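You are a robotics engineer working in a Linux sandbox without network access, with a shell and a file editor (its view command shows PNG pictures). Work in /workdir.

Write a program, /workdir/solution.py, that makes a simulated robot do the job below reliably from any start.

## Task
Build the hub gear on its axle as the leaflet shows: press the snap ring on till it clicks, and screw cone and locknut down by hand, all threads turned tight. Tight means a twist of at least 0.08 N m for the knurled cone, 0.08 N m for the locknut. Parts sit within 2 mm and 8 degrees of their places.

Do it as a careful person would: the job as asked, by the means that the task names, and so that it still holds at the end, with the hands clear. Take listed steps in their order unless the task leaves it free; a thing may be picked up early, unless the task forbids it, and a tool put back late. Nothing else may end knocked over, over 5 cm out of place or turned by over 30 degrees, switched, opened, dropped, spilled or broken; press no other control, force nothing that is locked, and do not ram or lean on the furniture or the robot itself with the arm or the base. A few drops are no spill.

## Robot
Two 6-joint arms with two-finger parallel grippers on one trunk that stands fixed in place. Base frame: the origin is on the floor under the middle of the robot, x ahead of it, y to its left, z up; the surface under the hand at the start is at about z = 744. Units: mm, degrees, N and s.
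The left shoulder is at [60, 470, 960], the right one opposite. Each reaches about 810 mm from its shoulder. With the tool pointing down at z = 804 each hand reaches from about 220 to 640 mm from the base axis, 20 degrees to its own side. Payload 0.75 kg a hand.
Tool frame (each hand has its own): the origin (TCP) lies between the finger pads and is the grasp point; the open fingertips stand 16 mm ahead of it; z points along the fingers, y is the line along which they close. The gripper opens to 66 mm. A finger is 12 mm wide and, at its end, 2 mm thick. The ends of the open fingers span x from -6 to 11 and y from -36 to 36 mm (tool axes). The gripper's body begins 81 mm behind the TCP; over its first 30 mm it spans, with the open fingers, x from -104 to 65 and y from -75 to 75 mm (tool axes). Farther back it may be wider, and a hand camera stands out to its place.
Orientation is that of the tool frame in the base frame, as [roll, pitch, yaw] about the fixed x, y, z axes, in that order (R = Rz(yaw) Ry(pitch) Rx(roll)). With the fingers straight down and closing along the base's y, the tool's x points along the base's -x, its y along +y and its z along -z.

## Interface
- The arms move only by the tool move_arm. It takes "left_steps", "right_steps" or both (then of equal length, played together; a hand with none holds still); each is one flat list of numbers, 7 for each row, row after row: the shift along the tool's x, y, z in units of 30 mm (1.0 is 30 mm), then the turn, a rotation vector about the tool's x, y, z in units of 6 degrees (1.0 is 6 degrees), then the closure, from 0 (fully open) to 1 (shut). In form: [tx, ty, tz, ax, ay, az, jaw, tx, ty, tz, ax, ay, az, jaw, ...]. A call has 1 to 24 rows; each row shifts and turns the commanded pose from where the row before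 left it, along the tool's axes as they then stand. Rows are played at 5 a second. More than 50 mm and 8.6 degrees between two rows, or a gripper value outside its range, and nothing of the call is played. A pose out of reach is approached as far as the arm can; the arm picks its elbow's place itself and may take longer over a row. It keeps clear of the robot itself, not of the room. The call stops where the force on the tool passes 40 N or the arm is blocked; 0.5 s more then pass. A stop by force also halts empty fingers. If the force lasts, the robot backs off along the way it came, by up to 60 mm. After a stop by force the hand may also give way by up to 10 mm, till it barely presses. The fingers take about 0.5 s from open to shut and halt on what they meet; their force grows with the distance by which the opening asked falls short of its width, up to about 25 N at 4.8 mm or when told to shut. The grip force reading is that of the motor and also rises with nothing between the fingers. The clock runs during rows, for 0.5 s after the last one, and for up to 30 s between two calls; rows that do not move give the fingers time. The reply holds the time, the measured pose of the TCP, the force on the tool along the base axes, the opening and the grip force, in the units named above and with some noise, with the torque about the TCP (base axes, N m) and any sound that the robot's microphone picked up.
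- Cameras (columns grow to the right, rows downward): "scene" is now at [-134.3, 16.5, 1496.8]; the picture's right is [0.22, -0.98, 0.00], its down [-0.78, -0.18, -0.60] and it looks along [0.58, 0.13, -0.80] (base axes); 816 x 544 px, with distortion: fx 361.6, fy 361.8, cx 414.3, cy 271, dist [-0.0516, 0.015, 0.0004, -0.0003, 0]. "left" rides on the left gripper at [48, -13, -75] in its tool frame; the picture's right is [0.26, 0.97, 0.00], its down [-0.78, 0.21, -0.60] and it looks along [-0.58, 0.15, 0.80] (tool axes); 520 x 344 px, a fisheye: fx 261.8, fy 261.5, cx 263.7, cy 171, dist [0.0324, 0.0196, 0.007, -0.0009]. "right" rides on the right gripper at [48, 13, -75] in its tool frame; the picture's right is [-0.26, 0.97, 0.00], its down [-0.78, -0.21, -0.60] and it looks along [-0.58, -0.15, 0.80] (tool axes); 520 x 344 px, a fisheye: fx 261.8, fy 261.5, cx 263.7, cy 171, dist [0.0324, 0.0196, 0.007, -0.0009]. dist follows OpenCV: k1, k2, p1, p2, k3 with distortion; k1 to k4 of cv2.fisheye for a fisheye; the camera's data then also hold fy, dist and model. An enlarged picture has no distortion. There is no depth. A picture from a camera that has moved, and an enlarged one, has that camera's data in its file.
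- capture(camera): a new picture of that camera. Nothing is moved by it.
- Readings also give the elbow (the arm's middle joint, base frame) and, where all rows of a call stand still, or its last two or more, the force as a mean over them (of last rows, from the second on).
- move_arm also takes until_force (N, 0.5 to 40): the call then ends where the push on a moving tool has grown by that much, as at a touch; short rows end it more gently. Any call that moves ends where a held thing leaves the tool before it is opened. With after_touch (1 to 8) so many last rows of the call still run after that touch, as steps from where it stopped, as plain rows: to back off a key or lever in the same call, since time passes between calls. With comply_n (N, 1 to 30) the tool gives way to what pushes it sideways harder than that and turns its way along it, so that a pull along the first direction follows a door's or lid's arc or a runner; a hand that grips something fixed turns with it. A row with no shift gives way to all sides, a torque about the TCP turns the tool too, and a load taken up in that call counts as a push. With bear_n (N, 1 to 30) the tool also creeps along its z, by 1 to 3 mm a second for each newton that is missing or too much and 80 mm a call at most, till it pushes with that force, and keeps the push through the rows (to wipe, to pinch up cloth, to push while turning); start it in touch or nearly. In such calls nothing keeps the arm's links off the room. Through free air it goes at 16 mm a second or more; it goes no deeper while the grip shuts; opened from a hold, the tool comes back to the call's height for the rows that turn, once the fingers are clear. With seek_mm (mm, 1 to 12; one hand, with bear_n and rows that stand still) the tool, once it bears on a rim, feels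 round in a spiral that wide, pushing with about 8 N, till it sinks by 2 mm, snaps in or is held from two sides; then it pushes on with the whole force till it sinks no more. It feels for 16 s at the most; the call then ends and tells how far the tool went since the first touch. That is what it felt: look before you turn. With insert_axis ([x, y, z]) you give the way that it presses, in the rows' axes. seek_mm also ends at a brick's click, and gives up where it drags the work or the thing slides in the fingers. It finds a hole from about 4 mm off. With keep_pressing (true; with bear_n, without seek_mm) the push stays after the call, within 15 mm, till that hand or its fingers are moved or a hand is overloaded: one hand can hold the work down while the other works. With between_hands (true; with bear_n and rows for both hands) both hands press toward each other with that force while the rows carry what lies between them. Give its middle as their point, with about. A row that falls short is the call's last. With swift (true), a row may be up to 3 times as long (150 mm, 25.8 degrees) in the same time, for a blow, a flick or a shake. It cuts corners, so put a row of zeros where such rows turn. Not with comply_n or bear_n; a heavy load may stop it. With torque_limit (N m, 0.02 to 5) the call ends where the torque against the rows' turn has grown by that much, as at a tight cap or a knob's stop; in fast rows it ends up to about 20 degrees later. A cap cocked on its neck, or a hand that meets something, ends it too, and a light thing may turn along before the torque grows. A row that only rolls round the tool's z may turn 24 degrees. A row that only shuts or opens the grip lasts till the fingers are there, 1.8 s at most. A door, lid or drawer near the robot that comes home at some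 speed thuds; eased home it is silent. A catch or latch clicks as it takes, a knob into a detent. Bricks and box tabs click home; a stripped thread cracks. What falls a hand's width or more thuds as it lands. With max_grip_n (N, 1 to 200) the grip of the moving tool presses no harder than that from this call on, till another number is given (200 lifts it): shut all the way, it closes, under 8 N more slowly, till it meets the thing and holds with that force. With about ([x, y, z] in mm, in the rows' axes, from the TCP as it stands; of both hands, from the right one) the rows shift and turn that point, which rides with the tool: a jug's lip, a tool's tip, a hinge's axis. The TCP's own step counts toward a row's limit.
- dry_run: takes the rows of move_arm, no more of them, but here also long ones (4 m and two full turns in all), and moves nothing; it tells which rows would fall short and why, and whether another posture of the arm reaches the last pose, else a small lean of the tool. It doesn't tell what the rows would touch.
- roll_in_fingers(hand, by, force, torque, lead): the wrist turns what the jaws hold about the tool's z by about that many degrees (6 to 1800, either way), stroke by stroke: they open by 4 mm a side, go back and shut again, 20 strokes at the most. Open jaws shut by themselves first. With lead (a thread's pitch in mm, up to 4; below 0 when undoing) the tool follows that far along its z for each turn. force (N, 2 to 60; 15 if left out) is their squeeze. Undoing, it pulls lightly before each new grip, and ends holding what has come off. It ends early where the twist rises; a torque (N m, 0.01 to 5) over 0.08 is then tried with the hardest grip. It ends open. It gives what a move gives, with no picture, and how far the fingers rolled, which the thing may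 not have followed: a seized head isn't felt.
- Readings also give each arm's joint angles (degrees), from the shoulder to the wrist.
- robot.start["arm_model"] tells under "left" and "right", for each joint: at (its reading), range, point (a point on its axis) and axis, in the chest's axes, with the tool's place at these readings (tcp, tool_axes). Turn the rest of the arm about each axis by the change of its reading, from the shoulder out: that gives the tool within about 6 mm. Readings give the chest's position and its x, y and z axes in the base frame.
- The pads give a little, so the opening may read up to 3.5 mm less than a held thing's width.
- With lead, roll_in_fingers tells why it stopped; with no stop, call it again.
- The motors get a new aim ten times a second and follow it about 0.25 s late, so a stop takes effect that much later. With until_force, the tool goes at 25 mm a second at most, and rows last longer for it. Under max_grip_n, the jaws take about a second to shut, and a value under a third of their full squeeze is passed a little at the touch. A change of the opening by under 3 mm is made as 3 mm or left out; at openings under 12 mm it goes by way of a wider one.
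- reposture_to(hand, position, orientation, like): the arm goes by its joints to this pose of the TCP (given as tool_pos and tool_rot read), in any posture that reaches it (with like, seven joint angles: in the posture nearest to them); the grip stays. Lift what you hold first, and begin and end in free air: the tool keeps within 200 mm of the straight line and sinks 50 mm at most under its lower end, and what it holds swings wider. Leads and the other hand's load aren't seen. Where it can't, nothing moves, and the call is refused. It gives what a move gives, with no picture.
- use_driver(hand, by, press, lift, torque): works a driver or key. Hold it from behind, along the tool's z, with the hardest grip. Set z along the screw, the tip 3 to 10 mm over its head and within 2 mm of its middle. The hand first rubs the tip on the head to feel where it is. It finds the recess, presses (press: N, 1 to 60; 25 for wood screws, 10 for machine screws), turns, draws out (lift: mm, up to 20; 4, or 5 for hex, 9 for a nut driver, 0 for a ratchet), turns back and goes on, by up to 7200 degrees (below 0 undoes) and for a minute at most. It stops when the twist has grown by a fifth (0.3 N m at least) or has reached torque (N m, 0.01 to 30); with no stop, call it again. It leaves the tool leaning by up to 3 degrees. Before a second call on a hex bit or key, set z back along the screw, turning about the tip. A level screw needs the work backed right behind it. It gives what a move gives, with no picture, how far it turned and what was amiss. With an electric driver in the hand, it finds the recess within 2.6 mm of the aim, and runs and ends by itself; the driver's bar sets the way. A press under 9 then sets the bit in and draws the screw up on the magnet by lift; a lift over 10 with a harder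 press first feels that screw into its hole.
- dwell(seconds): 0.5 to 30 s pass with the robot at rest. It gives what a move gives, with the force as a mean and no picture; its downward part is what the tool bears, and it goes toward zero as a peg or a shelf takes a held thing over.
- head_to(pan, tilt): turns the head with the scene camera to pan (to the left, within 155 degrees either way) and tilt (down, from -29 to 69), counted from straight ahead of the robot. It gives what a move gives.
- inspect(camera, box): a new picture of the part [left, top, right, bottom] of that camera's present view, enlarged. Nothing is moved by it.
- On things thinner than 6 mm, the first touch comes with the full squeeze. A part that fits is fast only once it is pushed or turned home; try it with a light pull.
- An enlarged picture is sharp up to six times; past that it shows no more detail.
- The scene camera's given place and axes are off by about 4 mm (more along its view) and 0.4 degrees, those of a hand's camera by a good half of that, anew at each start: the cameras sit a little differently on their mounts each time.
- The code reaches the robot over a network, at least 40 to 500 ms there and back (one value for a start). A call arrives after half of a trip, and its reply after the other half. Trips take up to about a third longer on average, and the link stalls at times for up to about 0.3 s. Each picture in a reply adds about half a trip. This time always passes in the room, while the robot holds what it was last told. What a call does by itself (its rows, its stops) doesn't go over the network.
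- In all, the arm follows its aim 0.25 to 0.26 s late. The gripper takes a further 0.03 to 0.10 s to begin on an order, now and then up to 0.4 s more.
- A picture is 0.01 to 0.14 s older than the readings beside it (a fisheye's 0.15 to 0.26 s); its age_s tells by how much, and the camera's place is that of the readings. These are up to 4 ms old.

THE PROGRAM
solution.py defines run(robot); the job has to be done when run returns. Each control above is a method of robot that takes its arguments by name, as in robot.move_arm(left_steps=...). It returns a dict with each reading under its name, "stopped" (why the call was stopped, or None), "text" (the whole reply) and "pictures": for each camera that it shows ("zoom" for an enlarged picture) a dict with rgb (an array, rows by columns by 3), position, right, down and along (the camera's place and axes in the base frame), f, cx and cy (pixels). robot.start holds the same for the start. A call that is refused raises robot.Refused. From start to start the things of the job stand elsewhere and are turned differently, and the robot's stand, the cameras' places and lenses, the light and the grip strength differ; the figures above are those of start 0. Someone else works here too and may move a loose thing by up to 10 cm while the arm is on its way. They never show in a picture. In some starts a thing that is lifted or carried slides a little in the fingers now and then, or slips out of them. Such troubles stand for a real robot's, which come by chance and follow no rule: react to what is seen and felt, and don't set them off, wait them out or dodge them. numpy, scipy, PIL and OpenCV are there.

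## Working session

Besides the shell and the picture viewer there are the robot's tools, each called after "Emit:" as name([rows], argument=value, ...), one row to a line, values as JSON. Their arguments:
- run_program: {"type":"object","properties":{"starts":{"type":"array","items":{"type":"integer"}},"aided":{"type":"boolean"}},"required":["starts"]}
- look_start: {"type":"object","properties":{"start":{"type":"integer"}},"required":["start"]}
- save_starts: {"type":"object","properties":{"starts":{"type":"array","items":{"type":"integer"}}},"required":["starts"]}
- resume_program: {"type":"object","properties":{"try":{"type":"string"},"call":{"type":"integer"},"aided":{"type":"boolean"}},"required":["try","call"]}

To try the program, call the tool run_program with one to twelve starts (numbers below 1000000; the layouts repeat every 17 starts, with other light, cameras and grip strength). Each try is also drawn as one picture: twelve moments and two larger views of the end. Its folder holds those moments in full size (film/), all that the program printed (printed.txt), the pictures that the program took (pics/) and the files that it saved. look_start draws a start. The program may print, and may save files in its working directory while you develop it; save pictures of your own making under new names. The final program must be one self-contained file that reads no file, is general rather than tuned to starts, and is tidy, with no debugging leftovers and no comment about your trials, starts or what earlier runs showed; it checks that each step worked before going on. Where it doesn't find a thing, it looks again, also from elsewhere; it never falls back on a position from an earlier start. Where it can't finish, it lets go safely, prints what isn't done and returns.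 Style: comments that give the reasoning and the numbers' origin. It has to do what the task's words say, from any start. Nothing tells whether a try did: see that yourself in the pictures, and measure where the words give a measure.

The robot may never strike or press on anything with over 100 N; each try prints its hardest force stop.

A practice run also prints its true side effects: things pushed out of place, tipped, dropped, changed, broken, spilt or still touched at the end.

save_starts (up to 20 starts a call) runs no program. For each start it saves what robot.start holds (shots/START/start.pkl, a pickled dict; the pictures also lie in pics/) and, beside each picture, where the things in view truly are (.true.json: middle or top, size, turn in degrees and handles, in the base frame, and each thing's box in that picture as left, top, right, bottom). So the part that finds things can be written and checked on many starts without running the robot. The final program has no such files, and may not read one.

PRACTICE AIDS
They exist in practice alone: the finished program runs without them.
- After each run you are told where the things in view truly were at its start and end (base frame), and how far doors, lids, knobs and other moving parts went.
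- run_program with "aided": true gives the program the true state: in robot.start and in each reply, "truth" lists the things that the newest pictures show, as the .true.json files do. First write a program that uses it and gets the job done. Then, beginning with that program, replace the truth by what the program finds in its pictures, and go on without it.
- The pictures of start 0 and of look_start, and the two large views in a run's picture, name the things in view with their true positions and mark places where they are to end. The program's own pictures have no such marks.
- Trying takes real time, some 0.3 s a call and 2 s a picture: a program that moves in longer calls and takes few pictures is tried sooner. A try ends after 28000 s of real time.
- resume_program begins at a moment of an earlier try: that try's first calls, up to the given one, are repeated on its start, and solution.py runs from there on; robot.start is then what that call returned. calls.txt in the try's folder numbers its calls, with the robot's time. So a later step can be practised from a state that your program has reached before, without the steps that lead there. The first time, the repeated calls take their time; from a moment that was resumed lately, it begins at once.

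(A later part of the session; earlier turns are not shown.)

```bash
cd /workdir && cat src/40_arm.py src/50_calibration.py
```

```text
# ---------------------------------------------------------------------------------------------
# The arms. Link lengths and joint ranges are those of robot.start["arm_model"]. Joints are
# counted waist, shoulder, elbow, forearm roll, wrist pitch, wrist roll, as for the right arm.
# ---------------------------------------------------------------------------------------------

UPPER_ARM, FOREARM, HAND, CRANK = 305.85, 300.0, 199.8, 11.228
SHOULDERS = {"left": np.array([60.0, 470.0, 960.0]), "right": np.array([60.0, -470.0, 960.0])}
OPENING = 66.0
RUN_UP = 27.0  # a fine approach begins so far over its goal
# By how much each joint trails its aim, whichever way it moves; refined while the arm works.
FRICTION = np.array([0.2, 0.75, 0.4, 0.06, 0.06, 0.2])
STIFFNESS = np.array([50, 290, 250, 11, 42, 11])  # N m/rad, from how far the joints give under a push


def forward(side, q):
    fore = rot_z(q[0]) @ rot_y(q[1] + q[2])
    wrist = SHOULDERS[side] + rot_z(q[0]) @ rot_y(q[1] + CRANK)[:, 2] * UPPER_ARM + fore[:, 2] * FOREARM
    R = fore @ rot_z(q[3]) @ rot_y(q[4]) @ rot_z(q[5])
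    return pose(wrist + HAND * R[:, 2], R)


def joints(side, T):
    """The elbow-up joint angles for one tool pose or many; NaN where it is out of reach."""
    x, y, z = np.moveaxis(T[..., :3, 3] - HAND * T[..., :3, 2] - SHOULDERS[side], -1, 0)
    cosine = (x * x + y * y + z * z - UPPER_ARM ** 2 - FOREARM ** 2) / (2 * UPPER_ARM * FOREARM)
    bend, waist = np.arccos(np.where(np.abs(cosine) > 1, np.nan, cosine)), np.arctan2(y, x)
    upper = np.arctan2(np.hypot(x, y), z) - np.arctan2(FOREARM * np.sin(bend), UPPER_ARM + FOREARM * cosine)
    cw, sw, cp, sp = (f(a)[..., None] for a in (waist, upper + bend) for f in (np.cos, np.sin))
    out, across, up = cw * T[..., 0, :3] + sw * T[..., 1, :3], cw * T[..., 1, :3] - sw * T[..., 0, :3], T[..., 2, :3]
    down, along = cp * out - sp * up, sp * out + cp * up  # the tool's axes as the forearm sees them
    return np.stack([waist, upper - CRANK * DEG, bend + CRANK * DEG, np.arctan2(across[..., 2], down[..., 2]),
                     np.arccos(np.clip(along[..., 2], -1, 1)), np.arctan2(along[..., 1], -along[..., 0])], -1) / DEG


def room(q):
    """Degrees left to the nearest joint limit. The elbow stays bent, so that it can still correct,
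    and the wrist stays off its singular straight pose."""
    low, high = np.array([-170, -100, 22, -165, 15, -168]), np.array([170, 67, 170, 165, 120, 168])
    return np.nan_to_num(np.minimum(q - low, high - q).min(-1), nan=-1.0)


def loads(q):
    """The levers that gravity has on the shoulder, elbow and wrist pitch, each about 1 at most."""
    fore = rot_y(q[1] + q[2])
    hand = (fore @ rot_z(q[3]) @ rot_y(q[4]))
    wrist = hand[1, 1] * hand[0, 2] - hand[0, 1] * hand[1, 2]
    elbow = fore[0, 2] + 0.25 * hand[0, 2]
    return np.array([0, 0.6 * math.sin((q[1] + CRANK) * DEG) + 0.4 * elbow, elbow,
                     fore[1, 2] * hand[0, 2] - fore[0, 2] * hand[1, 2], wrist, 0])


def to_pixels(picture, points):
    """Where points, given in the camera's own axes, fall in its plain picture."""
    x, y, z = np.asarray(points, float).T
    k = picture["dist"]
    if picture.get("model") == "fisheye":
        t = np.arctan2(np.hypot(x, y), z)
        stretch = t * (1 + k[0] * t ** 2 + k[1] * t ** 4 + k[2] * t ** 6 + k[3] * t ** 8) / (np.hypot(x, y) + 1e-9)
    else:
        r2 = (x * x + y * y) / z ** 2
        stretch = (1 + k[0] * r2 + k[1] * r2 ** 2) / z
    return np.stack([picture["f"] * x * stretch + picture["cx"], picture["f"] * y * stretch + picture["cy"]], 1)


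def box_around(picture, camera, points, margin):
    """The box of the plain picture that holds these points with a margin (mm), or None."""
    local = apply(inverse(camera), np.atleast_2d(points))
    if local[:, 2].min() < 15:
        return None
    pixels = to_pixels(picture, np.vstack([local + margin * np.array(d) for d in
                                           ((1, 0, 0), (-1, 0, 0), (0, 1, 0), (0, -1, 0))]))
    size = np.array(picture["rgb"].shape[1::-1])
    low, high = np.clip(pixels.min(0), 0, size), np.clip(pixels.max(0), 0, size)
    return [int(round(v)) for v in (*low, *high)] if (high - low).min() > 10 else None


class Trouble(Exception):
    """A step did not work out."""


class Arm:
    """One arm. Its poses are true ones: the readings, corrected by the calibration. The joints are
    soft, so each aim is set ahead by the sag and the friction that the joint will trail by."""

    def __init__(self, robot, side):
        self.robot, self.side = robot, side
        self.lens = robot.start["pictures"][side]
        model = robot.start["arm_model"][side]
        start = pose(robot.start[side + "_tool_pos"], np.array(model["tool_axes"]).T)
        self.given_mount = inverse(start) @ camera_pose(self.lens)
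        self.errors = np.zeros(15)  # joint offsets (6), flex under gravity (3), camera mount (6)
        self.trail = np.stack([np.zeros(6), FRICTION], 1)
        self.doubt = np.tile(np.diag([0.2, 0.1]) ** 2, (6, 1, 1))
        self.opening, self.heard = OPENING, ""
        self.part = self.held = None  # what it holds, and that thing's pose in the tool frame
        self.rest_pose = pose([300, 0.92 * SHOULDERS[side][1], 1010], rot_y(180))
        self.read(robot.start)
        self.restart()

    def read(self, reply):
        self.reply = reply
        R = Rotation.from_euler("xyz", reply[self.side + "_tool_rot"], degrees=True).as_matrix()
        q = joints(self.side, pose(reply[self.side + "_tool_pos"], R))
        self.q = self.q if np.isnan(q).any() else q
        self.width = reply[self.side + "_gripper_width"]
        self.twist = -float(R[:, 2] @ reply[self.side + "_torque"])  # against rolling clockwise
        self.heard += str(reply.get("heard") or "")
        if reply.get("heard"): print('    heard', reply["heard"])  #dbg

    def bend(self, q, errors=None):
        errors = self.errors if errors is None else errors
        return errors[:6] + loads(q) * [0, errors[6], errors[7], errors[8], errors[8], 0]

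    def mount(self, errors=None):
        errors = self.errors if errors is None else errors
        return self.given_mount @ pose(errors[9:12], rot(errors[12:15]))

    def true_pose(self, q, errors=None):
        return forward(self.side, q + self.bend(q, errors))

    @property
    def tool(self):
        return self.true_pose(self.q)

    @property
    def camera(self):
        return self.tool @ self.mount()

    def fingers(self, grow):
        """The fingers as a hider. Their pads give, so on a part they stand wider than they read."""
        return fingers_shape(self.width + 1.3 * (self.part is not None)), self.tool, grow

    def hiders(self, grow):
        return [self.fingers(grow)] + ([] if self.part is None else [(self.part.kind.shape, self.tool @ self.held, 0.7)])

    def outline(self, width):
        """Points on the hand and on what it holds (tool frame)."""
        points = hand_points(width)
        return points if self.part is None else np.vstack([points, apply(self.held, self.part.kind.rims)])

    def readings_for(self, T):
        q = joints(self.side, T)
        return q - self.bend(q - self.bend(q))

    def sag(self, q):
        return loads(q) * [0, 1.5, 0.5, 0.0, 0.0, 0] + self.trail[:, 0]

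    def learn(self, before):
        """A Kalman step on the sag and the friction of each joint that has just moved freely. The
        robot's own inverse kinematics scatters the joints by 0.05 to 0.2 degrees."""
        miss = self.q - self.want
        for j, scatter in enumerate((0.05, 0.12, 0.2, 0.12, 0.2, 0.15)):
            moved = (self.q[j] - before[j]) * self.way[j]
            if moved > 0.4:
                h = np.array([1.0, -self.way[j]])
                P = self.doubt[j] + np.diag([0.01 + 0.002 * min(moved, 20), 0.003]) ** 2
                gain = P @ h / (h @ P @ h + scatter ** 2)
                self.trail[j] += gain * np.clip(miss[j], -0.6, 0.6)
                self.doubt[j] = P - np.outer(gain, h @ P)

    def rates(self, q, point):
        """By how many mm a point of the tool moves for a degree of each joint."""
        here = apply(self.true_pose(q), point)
        return np.stack([apply(self.true_pose(q + 0.1 * e), point) - here for e in np.eye(6)], 1) / 0.1

    def bearing_down(self, q, point, force):
        """Where to aim the joints so that, held up at q, a point of the tool pushes straight down.
        Merely aiming lower would also push outward, with more than half of that force."""
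        return q - force * self.rates(q, point)[2] / 1000 / DEG ** 2 / STIFFNESS

    def send(self, aims, opening=None, rest=0, **options):
        """Run the motors' aim through these poses, then rest for so many rows."""
        self.opening = self.opening if opening is None else opening
        rows = []
        for aim in aims:
            whole = pose_step(aim, self.aim)
            for left in range(int(max(norm(whole[:3]) / 49, norm(whole[3:]) / 8.4)) + 1, 0, -1):
                # The robot rounds each row to 0.1 mm and 0.01 degrees; so is it here, to keep count.
                step = pose_step(inverse(self.aim) @ aim, np.eye(4)) / left
                shift, turn = step[:3].round(1), step[3:].round(2)
                rows.append([*(shift / 30), *(turn / 6)])
                self.aim = self.aim @ pose(shift, rot(turn))
        rows += [[0.0] * 6] * rest
        closure = float(np.clip(1 - self.opening / OPENING, 0, 1))
        for k in range(0, len(rows), 24):
            steps = [float(v) for row in rows[k:k + 24] for v in (*row, closure)]
            self.read(self.robot.move_arm(**{self.side + "_steps": steps}, **options))
            if self.reply["stopped"]:
                print('STOPPED', self.reply["stopped"], self.reply["text"][:300])  #dbg
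                self.restart()
                raise Trouble(f"the {self.side} arm was stopped: {self.reply['stopped']}")

    def lead(self, q):
        """The aim that brings the joints from where they were last wanted to these readings."""
        # A waist that is to stay gets no lead, or it would creep on.
        moving = np.abs(q - self.want) > [0.06, 0.01, 0.01, 0.01, 0.01, 0.01]
        self.way, self.want = np.where(moving, np.sign(q - self.want), self.way * [0, 1, 1, 1, 1, 1]), q
        return forward(self.side, q - self.sag(q) + self.trail[:, 1] * self.way)

    def restart(self):
        """At the start and after a stop, the robot's aim is the pose that it measures."""
        self.want, self.way, self.aim = self.q, np.zeros(6), forward(self.side, self.q)

    def room(self, T):
        return room(joints(self.side, T) - self.errors[:6])

    def astray(self):
        """A pose beyond a joint's range changes the robot's aim without a word; it shows as a miss."""
        miss = pose_step(self.tool, self.wanted)
        if norm(miss[:3]) > 12 or norm(miss[3:]) > 3: print('    miss', miss)  #dbg
        return norm(miss[:3]) > 14 or norm(miss[3:]) > 4

    @property
    def wanted(self):
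        return self.true_pose(self.want)

    def line(self, goal, start=None, step=30.0):
        """Joint readings along a straight line."""
        start = self.wanted if start is None else start
        way = pose_step(goal, start)
        count = int(max(norm(way[:3]) / step, norm(way[3:]) / 6)) + 1
        return [self.readings_for(stepped(start, way * (k + 1) / count)) for k in range(count)]

    def go(self, path, opening=None, rest=1):
        """Move through a list of joint readings, one a row."""
        if np.isnan(path).any():
            raise Trouble("a pose is out of reach")
        before = self.q
        self.send([self.lead(q) for q in path], opening, rest)
        self.learn(before)

    def jump(self, T):
        """Go by the joints to a pose in free air. This also makes the aim exactly known again."""
        self.aim = self.lead(self.readings_for(T))
        rpy = Rotation.from_matrix(self.aim[:3, :3]).as_euler("xyz", degrees=True)
        self.read(self.robot.reposture_to(hand=self.side, position=self.aim[:3, 3].tolist(), orientation=rpy.tolist(),
                                          like=list(self.reply[self.side + "_joint angles"])))

    def rise(self, height, rest=1):
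        self.go(self.line(shifted(self.wanted, height * UP), step=8), rest=rest)

    def shift(self, way):
        self.send([shifted(self.aim, way)])
        self.want = self.q

    def slants(self, goal):
        """Lines over a goal, nearly upright, each with how poorly the arm follows it. A joint that
        stops sticks in its friction and no longer answers to corrections, so the waist has to keep
        turning, and the elbow about as fast as the shoulder."""
        q = self.readings_for(goal)
        out, across = polar(1, q[0]), polar(1, q[0] + 90)
        per_out, per_up = (q - self.readings_for(shifted(goal, -e)) for e in (out, UP))
        best = np.clip(-(per_up[2] - 0.9 * per_up[1]) / (per_out[2] - 0.9 * per_out[1]), -0.22, 0.22)
        lines = [(UP + share * best * out + side * across, 8 * (1 - share) * abs(best) + 8 * (0.14 - abs(side)))
                 for share in (1, 0.5, 0) for side in (0.14, -0.14, 0.07, -0.07)]
        return [(line, cost + 100 * (self.room(shifted(goal, RUN_UP * line)) < -0.9)) for line, cost in lines]

    def approach(self, goal, point, line, beyond=0.0):
        """Bring a point of the tool down a line to where it is in the goal pose, to about 0.3 mm.
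        Each new orientation lands the hand up to a mm off, so the last steps are plain shifts, long
        enough to keep the joints sliding. About 0.7 of a miss carries over to the next step."""
        target = apply(goal, point)
        for redo in range(3):
            top = shifted(goal, RUN_UP * line)
            if norm(apply(self.wanted, point) - apply(top, point)) > 1:
                self.go(self.line(top, step=10.0), rest=0)
            self.go([self.readings_for(shifted(goal, 18 * line))])
            mended = np.zeros(3)
            trace = []  #dbg
            axes = np.array([polar(1, self.q[0]), polar(1, self.q[0] + 90), UP])  #dbg
            for height, lower in ((18, 12), (12, 6), (6, -beyond)):
                miss = apply(self.tool, point) - target - height * line
                trace.append((axes @ miss).round(1))  #dbg
                if height == 6 and norm(miss[:2]) > 1.2 and redo < 2:
                    break
                step = np.clip(0.75 * miss - 0.1 * mended * [1, 1, 0], -4, 4)
                mended += step
                self.shift((max(lower, 0) - height) * line + min(lower, 0) * UP - step)
            else:
                print('    approach', *trace, (axes @ (apply(self.tool, point) - target + beyond * UP)).round(1), 'elbow', round(self.q[2]), axes @ line)  #dbg
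                return
            print('    redo', *trace)  #dbg

    def look(self, points, margin):
        """An enlarged picture of what lies around these points, or None if they are out of view. The
        place that comes with a picture differs from the arm's readings by up to a mm. The moves go by
        the readings, so the picture must too, and by fresh ones, since the joints creep."""
        self.send([], rest=1)
        box = box_around(self.lens, self.camera, points, margin)
        if box is None:
            return None
        picture = self.robot.inspect(camera=self.side, box=box)["pictures"]["zoom"]
        return View(picture, self.camera)
# ---------------------------------------------------------------------------------------------
# Calibration. The hands lie degrees from where they are read. Views of the axle stand from several
# postures give each arm's joint offsets; a view of its own fingers gives the camera's mount.
# ---------------------------------------------------------------------------------------------

TABLE = 744.0
# The spreads that the robot's description gives for offsets, flex and camera mount.
ERROR_SPREAD = np.array([2, 2, 2, 4, 3, 5, 0.5, 0.5, 0.4, 2.5, 2.5, 2.5, 0.3, 0.3, 0.3])


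def hand_rotation(bearing, tilt, roll=0.0, sideways=0.0):
    """Fingers down, then swung by tilt toward the bearing. With no roll the camera trails."""
    return rot_z(bearing) @ rot([sideways, 0, 0]) @ rot_y(180 - tilt) @ rot_z(roll)


def viewpoint(arm, R, point, distance):
    """The tool pose from which the camera sees a point between the fingertips, so far away."""
    eye = arm.mount()[:3, 3]
    return pose(point - R @ (eye + distance * unit(PADS - eye)), R)


class Calibration:
    """Both arms' errors and the axle's pose, fitted to all that the hand cameras have seen."""

    def __init__(self, arms, axle):
        self.arms, self.axle, self.first_guess = arms, axle, axle
        self.stands, self.fingers = [], []

    def solve(self):
        middle = pose([0, 0, 50])

        def split(x):
            return {arm: x[15 * k:15 * k + 15] for k, arm in enumerate(self.arms)}, pose(x[30:33], rot_z(x[33]))

        def misfit(x):
            errors, axle = split(x)
            parts = [e / ERROR_SPREAD for e in errors.values()]
            parts.append(pose_step(axle, self.first_guess)[[0, 1, 2, 5]] / [6, 6, 1, 1])
            for arm, q, seen in self.stands:
                T = arm.true_pose(q, errors[arm]) @ arm.mount(errors[arm]) @ seen
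                parts.append(pose_step(T @ middle, axle @ middle) / [0.25, 0.25, 0.25, 0.12, 0.12, 0.12])
            for arm, seen in self.fingers:
                T = arm.mount(errors[arm]) @ seen
                parts.append(pose_step(T @ pose(PADS), pose(PADS)) / [0.25, 0.25, 0.25, 0.5, 0.5, 0.5])
            return np.concatenate(parts)

        start = np.concatenate([arm.errors for arm in self.arms] + [self.axle[:3, 3], [yaw_of(self.axle)]])
        result = least_squares(misfit, start, loss="soft_l1", f_scale=2.0, max_nfev=25)
        errors, self.axle = split(result.x)
        for arm in self.arms:
            arm.errors = errors[arm]
        self.left = misfit(result.x)[34:]  #dbg

    def see_fingers(self, arm):
        shape = fingers_shape(arm.width)
        view = arm.look(apply(arm.tool, [[3, -38, 16], [3, 38, 16], [0, -38, -12], [0, 38, -12]]), 8)
        guesses = [shifted(arm.tool, depth * view.camera[:3, 2]) for depth in (-6, -4, -2, 0, 2, 4, 6)]
        T = slide(view, shape, guesses, 8, shrink=3)
        fit = refine([(view, ())], shape, T, spread(3, 0.3, 0.3), arm.tool, reaches=(10, 8, 5, 3, 2, 2))
        show('fingers', view, [(shape, fit.T)], f'{fit.share:.2f}')  #dbg
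        if fit.share > 0.55:
            self.fingers.append((arm, inverse(view.camera) @ fit.T))
        return fit.share > 0.55

    def see_stand(self, arm):
        known = sum(a is arm for a, _, _ in self.stands)
        doubt = (40, 20, 12)[min(known, 2)]
        corners = [[x, y, 0] for x, y in rectangle(32, 32)] + [[0, 0, AXLE_TOP]]
        view = arm.look(apply(self.axle, corners), doubt * 0.7)
        if view is None:
            return False
        hiders = [arm.fingers(2.0)]
        eye, middle = view.camera[:3, 3], apply(self.axle, [0, 0, 20])
        line = unit(middle - eye)
        guesses = [turned(shifted(self.axle, depth * line), angle * line, eye)
                   for depth in ((-14, -7, 0, 7, 14) if known < 2 else (-5, 0, 5))
                   for angle in ((-9, -6, -3, 0, 3, 6, 9) if known < 2 else (-2, 0, 2))]
        T = slide(view, AXLE, guesses, doubt, tags=[PLATE], shrink=3)
        T = refine([(view, hiders)], AXLE, T, spread(20, 4, 4), tags=[PLATE], reaches=(10, 8, 6, 4, 3)).T
        fit = refine([(view, hiders)], AXLE, T, spread(20, 4, 4), reaches=(8, 6, 4, 3, 2, 2))
        show('stand', view, [(AXLE, fit.T, hiders)], f'{fit.share:.2f}')  #dbg
        good = fit.share > 0.45 and fit.count > 100
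        if good:
            self.stands.append((arm, arm.q, inverse(view.camera) @ fit.T))
        return good

    def viewpoints(self, arm):
        """Postures that differ much in all three wrist joints, since these carry the largest errors."""
        point = apply(self.axle, [0, 0, 55])
        bearing = heading(point - SHOULDERS[arm.side])
        for tilt, roll, sideways in ((10, 0, 0), (0, 60, 0), (22, 35, 20), (30, 0, 0), (22, -35, -20), (0, -60, 0),
                                     (-8, 0, 0), (15, -30, 20), (15, 30, -20)):
            for more in range(0, 50, 5):
                T = viewpoint(arm, hand_rotation(bearing, tilt + more, roll, sideways), point, 230 + more)
                T[2, 3] = max(T[2, 3], TABLE + AXLE_TOP + 50)
                if arm.room(T) > 3:
                    yield T
                    break
```

```bash
cd /workdir && cat src/55_finding.py src/60_bench.py
```

```text
# ---------------------------------------------------------------------------------------------
# Finding things. Colour says where a thing might be; its edges decide whether it is there.
# ---------------------------------------------------------------------------------------------

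# Log ratios red/green and green/blue, and log brightness, all relative to the mat, so that the
# light and the camera's cast drop out: mean and spread, measured on the kit.
TONES = {"mat": ((0, 0, -0.15), (0.06, 0.09, 0.35)), "steel": ((-0.2, -0.26, 0.3), (0.07, 0.09, 0.35)),
         "black": ((-0.19, -0.29, -1.1), (0.13, 0.17, 0.4)), "blue": ((-0.6, -0.65, -0.4), (0.2, 0.2, 0.5)),
         "brass": ((0, 0.6, 0), (0.12, 0.3, 0.45)), "bronze": ((0.35, 0.55, -0.25), (0.14, 0.3, 0.4))}


def level_grid(frame, xs, ys, z, step):
    x, y = np.meshgrid(np.arange(*xs, step), np.arange(*ys, step), indexing="ij")
    return apply(frame, np.stack([x, y, 0 * x + z], -1))


def tone_maps(view, axle):
    """For each tone, how likely each pixel of a wide view is to have it."""
    pixels = view.project(level_grid(axle, *MAT, 0, 4).reshape(-1, 3))
    pixels = pixels[view.inside(pixels)]
    if len(pixels) < 50:
        return None
    rgb = cv2.GaussianBlur(view.rgb, (0, 0), 1.0) + 6
    colours = view.sample(pixels, rgb)
    brown = colours[(colours[:, 0] > 1.1 * colours[:, 1]) & (colours[:, 1] > 1.15 * colours[:, 2])]
    if len(brown) < 50:
        return None
    d = np.log(rgb / np.median(brown, 0))
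    features = np.dstack([d[..., 0] - d[..., 1], d[..., 1] - d[..., 2], d.mean(2)])
    likes = {name: np.exp(-0.5 * (((features - mean) / scatter) ** 2).sum(2)).astype(np.float32)
             for name, (mean, scatter) in TONES.items()}
    total = sum(likes.values()) + 0.01
    return {name: like / total for name, like in likes.items()}


def find_axle(view):
    """The axle stand is the teal plate that has the bare axle on it and brown mat around it."""
    r, g, b = np.moveaxis(np.log(cv2.GaussianBlur(view.rgb, (0, 0), 1.5) + 6), 2, 0)
    _, _, stats, middles = cv2.connectedComponentsWithStats(((g - r > 0.2) & (b - r > 0.35)).astype(np.uint8))
    best = (0.45, None)
    for area, middle in zip(stats[1:, cv2.CC_STAT_AREA], middles[1:]):
        point = view.on_level(middle, TABLE)
        if not 600 < area / view.scale(point) ** 2 < 12000:
            continue
        around = view.project([point + polar(65, a) for a in range(0, 360, 10)])
        red, green, _ = np.median(view.sample(around, view.rgb), 0)
        if red > 1.08 * green:
            T = slide(view, AXLE, [pose(point, rot_z(a)) for a in range(-40, 41, 4)], 25, shrink=1)
            T[:3, 3] = view.on_level(view.project(T[:3, 3]), TABLE)
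            T = refine([(view, ())], AXLE, T, spread(10, 0.3, 4, 0.01), reaches=(3, 2, 2)).T
            score = agreement(view, AXLE, T)
            if score > best[0]:
                best = (score, pose(T[:3, 3], rot_z(yaw_of(T))))
    return best[1]


def resting_poses(kind, point, axle, doubt):
    """The ways in which a part can rest near a point: on the mat, on its peg, or leaning on a peg."""
    poses = [pose([point[0], point[1], axle[2, 3]])]
    for owner, x, y, radius, seat, _, _ in PEGS:
        peg = apply(axle, [x, y, 0])
        way = poses[0][:3, 3] - peg
        if owner is kind and norm(way) < doubt + 8 + 1.5 * seat:
            poses.append(pose(peg + seat * UP))
        if radius - doubt < norm(way) < radius + kind.radius + doubt and kind not in (PIN, PAWL_KIND):
            lean = min(math.atan2(seat, norm(way) - radius + kind.radius) / DEG, 25)
            poses.append(turned(poses[0], lean * np.cross(UP, unit(way)), poses[0][:3, 3] + kind.radius * unit(way)))
    return poses


def can_rest(kind, T, axle):
    """A part that lies level is either centred on its peg or clear of all pegs."""
    on_peg, through_peg = False, False
    for owner, x, y, radius, seat, _, _ in PEGS:
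        way = T[:3, 3] - apply(axle, [x, y, 0])
        on_peg |= owner is kind and norm(way[:2]) < 4
        through_peg |= norm(way[:2]) < radius + 0.4 * kind.radius
    return lean_of(T) > 4 or (on_peg if T[2, 3] > axle[2, 3] + 2.5 else not through_peg)


def yawed(kind, poses, step=1.5):
    """Each of the poses in so many yaws that the part's rim moves by about `step` mm between them."""
    count = max(4, round(kind.period * DEG * kind.radius / step)) if kind.period else 1
    return [T @ pose(rotation=rot_z(k * kind.period / count)) for T in poses for k in range(count)]


def twists(kind, T, span, step=0.6):
    """T in yaws up to a span to either side, the part's rim moving by `step` mm between them."""
    angle = step / kind.radius / DEG
    count = round(min(span, kind.period / 2) / angle)
    return [T @ pose(rotation=rot_z(k * angle)) for k in sorted(range(-count, count + 1), key=abs)]


def lock_on(view, shape, guesses, reach, hiders, prior, expected):
    """The pose of a shape in a close-up and how well it agrees: first coarsely, then finely."""
    T = slide(view, shape, guesses, reach, hiders, shrink=max(2, round(view.scale(expected[:3, 3]) / 4)))
    T = refine([(view, hiders)], shape, T, prior, pose(expected[:3, 3], T[:3, :3]), reaches=(8, 6, 4, 3, 2, 2)).T
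    return T, agreement(view, shape, T, hiders)


def ring_filter(inner, outer):
    """Responds with 1 to a ring of one tone whose hole and surroundings have other tones."""
    r = np.hypot(*np.mgrid[-1:1:(2 * int(outer + 6) + 1) * 1j, -1:1:(2 * int(outer + 6) + 1) * 1j]) * int(outer + 6)
    ring, rest = (r >= inner) & (r <= outer), ((r > outer + 2.5) & (r < outer + 6)) | (r < inner - 3)
    return (ring / ring.sum() - rest / rest.sum()).astype(np.float32)


def spot(view, axle, kinds, hiders=()):
    """Candidates for parts of these kinds in a wide view, as (merit, kind, pose)."""
    tones, found = tone_maps(view, axle), []
    if tones is None:
        return found
    shrink = max(1, round(view.scale(view.on_level(view.size / 2, TABLE)) / 2.5))
    for kind in kinds:
        inner, outer, z = kind.face
        grid = level_grid(axle, *(np.add(span, (-50, 50)) for span in MAT), z + 3, 1.0)
        pixels = view.project(grid)
        # A glint can wash out a part's own tone; it is then at least unlike the mat.
        top = view.sample(pixels, np.maximum(tones[kind.tone], 0.4 * (1 - tones["mat"])))[..., 0] * view.inside(pixels, 0)
        response = cv2.filter2D(top, -1, ring_filter(inner, outer), borderType=cv2.BORDER_CONSTANT)
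        response *= view.inside(pixels, 0.8 * outer * view.scale(axle[:3, 3]))
        for _ in range(12 if kind is PIN else kind.count + 3):
            cell = np.unravel_index(response.argmax(), response.shape)
            colour = float(response[cell])
            if colour < 0.2:
                break
            cv2.circle(response, (int(cell[1]), int(cell[0])), int(outer + 4), 0, -1)
            T = locate(view, kind, view.on_level(pixels[cell], axle[2, 3] + z), axle, hiders, 5, shrink)
            found.append((agreement(view, kind.shape, T, hiders) + 0.4 * colour, kind, T))
    return found


def locate(view, kind, point, axle, hiders, doubt, shrink):
    """The best pose of a part that rests within `doubt` mm of a point."""
    best = (-1.0, pose(point))
    for rest in resting_poses(kind, point, axle, doubt):
        T = slide(view, kind.shape, yawed(kind, [rest], 2.5), doubt, hiders, shrink=shrink)
        T = slide(view, kind.shape, twists(kind, T, 1.3 / kind.radius / DEG), 1.5, hiders, shrink=shrink)
        T[:3, 3] = view.on_level(view.project(T[:3, 3]), rest[2, 3])
        flat = lean_of(rest) < 1
        T = refine([(view, hiders)], kind.shape, T, spread(3, 1 if flat else 4, 8, 0.5 if flat else 1),
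                   reaches=np.array([3, 2, 1.5]) * shrink).T
        score = agreement(view, kind.shape, T, hiders) - 0.2 * (not can_rest(kind, T, axle))
        if score > best[0]:
            best = (score, T)
    return best[1]


def settled(kind, R, point, floor):
    """The pose of a part in an attitude, with its middle over a point, resting on a level."""
    T = pose(rotation=R)
    return shifted(T, np.append((point - kind.middle(T))[:2], floor - kind.lowest(T)))


def locate_fallen(view, kind, point, floor, hiders, doubt):
    """The best pose of a part that has come down near a point: level, leaning any way, or toppled."""
    leans = [np.eye(3)] + [rot(lean * polar(1, a)) for lean in (13, 26, 39) for a in range(0, 360, 45)]
    groups = [yawed(kind, [settled(kind, R, point, floor)], 2.5) for R in leans]
    groups += [[settled(kind, rot_z(a) @ R, point, floor) for a in range(0, 360, 10)] for R in kind.falls]
    shrink, found = max(2, round(view.scale(point) / 2.5)), []
    for guesses in groups:
        T = slide(view, kind.shape, guesses, doubt, hiders, shrink=shrink)
        T[:3, 3] = view.on_level(view.project(T[:3, 3]), guesses[0][2, 3])
        T = refine([(view, hiders)], kind.shape, T, spread(3, 5, 8, 3), reaches=(10, 8, 6, 4, 3, 2)).T
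        if kind.lowest(T) > TABLE - 4:
            found.append(T)
    return max(found or groups[0], key=lambda T: evidence(view, kind.shape, T, hiders))


def changes(view, before):
    """Which pixels differ between two pictures from the same place."""
    now, then = (np.log(cv2.GaussianBlur(v.rgb, (0, 0), 1.2) + 10) for v in (view, before))
    return np.abs(now - then - np.median(now - then, (0, 1))).max(2) > 0.2


def footprint(view, points):
    """The pixels that the hull of these points covers."""
    mask = np.zeros(view.size[::-1], np.uint8)
    return cv2.fillConvexPoly(mask, cv2.convexHull(view.project(points).round().astype(np.int32)), 1) > 0


def strays(view, before, bench):
    """The places at which something has appeared that is neither mat nor a known thing, largest first."""
    tones = tone_maps(view, bench.axle)
    mask = changes(view, before) & (tones is not None and tones["mat"] < 0.5)
    for part in bench.known():
        mask &= ~footprint(view, apply(part.T, part.kind.rims * [1.15, 1.15, 1.1]))
    scale = view.scale(bench.axle[:3, 3])
    mask = cv2.morphologyEx(mask.astype(np.uint8), cv2.MORPH_CLOSE, np.ones((int(3 * scale) + 1,) * 2))
    boxes = sorted(cv2.connectedComponentsWithStats(mask)[2][1:], key=lambda box: -box[4])
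    return [view.on_level([x + w / 2, y + h / 2], bench.axle[2, 3] + 4) for x, y, w, h, area in boxes if area > 25 * scale ** 2]


# ---------------------------------------------------------------------------------------------
# The bench as it is known, and the choice of grips that keep the hand clear of all that is on it.
# ---------------------------------------------------------------------------------------------

TILTS = np.arange(-178, 180, 6)  # of the hand in the part's frame; the large ones are for toppled parts
MOST_LEAN = 51  # beyond this the hand's camera or its motor would meet the mat
PLATFORM = (180, 838)  # the front edge (x) and top (z) of the plate that the arms stand on
AXLE_POSTS = [(0, 0, 44, 5), (0, 0, 22.6, 24), (0, 0, 13.1, 25.5), (0, 0, 9.4, 44), (0, 0, 9.1, SUN_TOP),
              (0, 0, AXLE_RADIUS, AXLE_TOP)]


@cache
def hand_points(width):
    """Points on the outside of the hand at this opening (tool frame), from its outlines in pictures."""
    points = []
    levels = np.array([(-74, -23, 23, 8, 28), (-48, -27, 33, 6.6, 28), (-30, -19, 23, 4.4, 24), (0, -9, 12.5, 1.2, 10),
                       (16.2, -2.3, 7.7, -0.4, 1.4)])
    for z in (16.2, 14, 11, 8, 4, 0, -5, -10, -16, -23, -30, -39, -48, -60, -72):
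        x0, x1, inner, outer = (np.interp(z, levels[:, 0], levels[:, k]) for k in range(1, 5))
        for y in (inner, outer):
            points += [(x, side * (width / 2 + y), z) for x in np.linspace(x0, x1, int((x1 - x0) / 6) + 3) for side in (-1, 1)]
    for xs, ys, z in (((-22, 22), (-77, 77), -75), ((37, 70), (-24, 24), -65), ((70, 70), (-24, 24), -90),
                      ((-110, -45), (-25, 25), -90), ((-110, -110), (-25, 25), -130)):
        points += [(x, y, z) for x in np.arange(xs[0], xs[1] + 1, 11) for y in np.arange(ys[0], ys[1] + 1, 9.6)]
    return np.array(points)


def opening_for(width, gap=5.0):
    """Below 12 mm the jaws would go by way of a wider opening anyway."""
    return float(np.clip(width + 2 * gap, 14, OPENING))


def grip_pose(kind, grip, tilt):
    """The tool's pose in the part's frame. A tilted finger is put on with its lower corner, the
    more so on a thin part."""
    R = hand_rotation(grip.bearing, tilt, 0, grip.slope)
    corner = np.clip(tilt / 10, -2.5, 2.5) * (1.4 if kind.height < 4 else abs(tilt) < 30)
    return pose([*grip.point, kind.tip] - R @ (PADS + [corner, 0, 0]), R)


@cache
def grip_poses(kind):
    return np.array([[grip_pose(kind, grip, tilt) for tilt in TILTS] for grip in kind.grips])


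class Part:
    def __init__(self, kind):
        self.kind, self.T, self.seat = kind, None, None  # no pose while it is held or lost

    @property
    def built(self):
        return self.seat is not None


class Bench:
    def __init__(self, axle):
        self.axle = axle
        self.parts = [Part(kind) for kind in KINDS for _ in range(kind.count)]

    def known(self, but=None):
        return [p for p in self.parts if p.T is not None and p is not but]

    def family(self, part):
        """A part with all that is built onto it."""
        return [part] + [p for other in self.known() if other.built and other.seat.host is part for p in self.family(other)]

    def move(self, part, T):
        change = T @ inverse(part.T)
        for member in self.family(part):
            member.T = change @ member.T

    def hiders(self, view, point, radius, but=()):
        """The things that may stand between a camera and what lies within a radius of a point."""
        eye = view.camera[:3, 3]

        def near(middle, size):
            t = np.clip((middle - eye) @ (point - eye) / norm(point - eye) ** 2, 0, 1)
            return norm(eye + t * (point - eye) - middle) < size + radius

        things = [(p.kind.shape, p.T, 0.3) for p in self.known()
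                  if p not in but and near(p.T[:3, 3], p.kind.radius + p.kind.height)]
        return things + [(AXLE, self.axle, 0.3)] * bool(near(apply(self.axle, [0, 0, 50]), 75))

    def posts(self, but=None):
        rows = [(*apply(self.axle, [x, y, 0])[:2], r, self.axle[2, 3] + top) for x, y, r, top in AXLE_POSTS]
        for _, x, y, radius, seat, stub, top in PEGS:
            at = apply(self.axle, [x, y, 0])
            rows += [(*at[:2], radius, at[2] + seat), (*at[:2], stub, at[2] + top)]
        for p in self.known(but):
            slope, rise = math.sin(lean_of(p.T) * DEG), abs(p.T[2, 2])
            for x, y, r, top in p.kind.posts:
                at = apply(p.T, [x, y, top / 2])
                rows.append((*at[:2], r + top / 2 * slope + 1.5 * (not p.built), at[2] + top / 2 * rise + r * slope))
        return np.array(rows)

    def clearance(self, points, but=None):
        """For each set of points, its least distance from anything. Grazing a top does less harm than
        running into a side, and heights are known well, so a mm above a top counts as three."""
        points = np.asarray(points, np.float32)
        local = (points - self.axle[:3, 3]) @ self.axle[:3, :3]
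        x, y, z = np.moveaxis(local, -1, 0)
        least = 2 * z + 1
        least = np.minimum(least, (165 + 0.55 * z - x) / 1.15)  # the leaflets lean back by 30 degrees
        least = np.minimum(least, np.maximum(y - MAT[1][0] + 30, z - 25))  # the other kit, to the right
        least = np.minimum(least, np.maximum(points[..., 0] - PLATFORM[0], points[..., 2] - PLATFORM[1]))
        low, high = points.reshape(-1, 3).min(0) - 10, points.reshape(-1, 3).max(0) + 10
        for px, py, r, top in self.posts(but):
            if low[0] - r < px < high[0] + r and low[1] - r < py < high[1] + r and top > low[2]:
                near = points[..., 2] < top + 5
                p = points[near]
                least[near] = np.minimum(least[near], np.maximum(np.hypot(p[:, 0] - px, p[:, 1] - py) - r, 2 * (p[:, 2] - top) + 1))
        return least.min(-1)

    def inside(self, kind, T):
        """Whether a part at T would lie in the room that a known thing takes up."""
        points = apply(T, kind.shape.edges(1e4 * UP)[0])
        return any(shape.holds(apply(inverse(place), points)).mean() > 0.2 or
                   shape is kind.shape and norm((place - T)[:3, 3]) < 4 for shape, place in
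                   [(AXLE, self.axle)] + [(p.kind.shape, p.T) for p in self.known()])

    def over_axle(self, tools):
        """For tool poses, whether the axle would reach into the wrist or the gripper's motor."""
        axle = apply(self.axle, [[0, 0, z] for z in range(60, int(AXLE_TOP) + 9, 8)])
        x, y, z = np.moveaxis((axle - tools[..., None, :3, 3]) @ tools[..., :3, :3], -1, 0)
        return ((z < -90) & (np.abs(y) < 40) & (x < 60) & (x > np.where(z < -140, -55, -118))).any(-1)

    def grip_costs(self, arms, part, T, rise=40.0, lifts=(0, 2), gap=5.0, care=1.0):
        """How bad each (arm, grip, tilt) is for a part that stands at T, and by how much the hand
        has to stay higher for it. The hand has to be able to rise straight up from there."""
        kind = part.kind
        tools = T @ grip_poses(kind)
        lean = np.arccos(np.clip(-tools[..., 2, 2], -1, 1)) / DEG
        risen = tools + pose([0, 0, rise]) - np.eye(4)
        rooms = np.array([np.minimum(arm.room(tools), arm.room(risen)) for arm in arms])
        cost, lift = np.full(tools.shape[:2], np.inf), np.zeros(tools.shape[:2])
        widths = np.array([grip.width for grip in kind.grips])[:, None]
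        # The fingers close about level, or they would wring the part.
        slopes = np.abs(np.arcsin(tools[..., 2, 1]) / DEG) - np.array([abs(grip.slope) for grip in kind.grips])[:, None]
        for width in np.unique(widths):
            use = (rooms.max(0) > 0) & (widths == width) & (lean < MOST_LEAN) & (slopes < 25) & ~self.over_axle(tools)
            if not use.any():
                continue
            hand = np.vstack([hand_points(width), hand_points(opening_for(width, gap))[:140]])
            cloud = hand @ np.swapaxes(tools[use][:, :3, :3], 1, 2) + tools[use][:, None, :3, 3]
            for height in lifts:
                clear = self.clearance(cloud + height * UP, part)
                new = np.where(clear > 1, 5 / np.clip(clear, 1, 10) + 0.25 * height, np.inf)
                lift[use] = np.where(new < cost[use], height, lift[use])
                cost[use] = np.minimum(new, cost[use])
        # The axle should not stand between the camera and the part.
        sight, to_axle = (tools @ pose([48, 0, -75]))[..., :2, 3] - T[:2, 3], self.axle[:2, 3] - T[:2, 3]
        along = np.clip((sight @ to_axle) / (sight ** 2).sum(-1), 0, 0.6)[..., None]
        hidden = (np.linalg.norm(along * sight - to_axle, axis=-1) < 11) & (norm(to_axle) > 11)
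        # A stretched arm lands less precisely: to 0.3 mm at an elbow angle of 70, to 1 mm at 35.
        stretch = np.array([np.nan_to_num(75 - joints(arm.side, tools)[..., 2]).clip(0) / 30 for arm in arms])
        cost = cost + 8 / (np.clip(rooms, 0, 30) + 3) + (lean / 31) ** 2 + 8 * np.abs(tools[..., 2, 1])
        return np.where(rooms > 0, cost + care * (stretch ** 2 + hidden) / 2, np.inf), lift

    def free_spots(self, part):
        """Places on the mat where a part can be laid, each with the room around it."""
        spots = level_grid(self.axle, *(np.add(span, (1, -1) * np.array(part.kind.radius + 12)) for span in MAT), 0, 12)
        spots, posts = spots.reshape(-1, 3), self.posts(part)
        gaps = (np.linalg.norm(spots[:, None, :2] - posts[:, :2], axis=2) - posts[:, 2]).min(1) - part.kind.radius
        return [(spot, gap) for spot, gap in zip(spots, gaps) if gap > 8]
```

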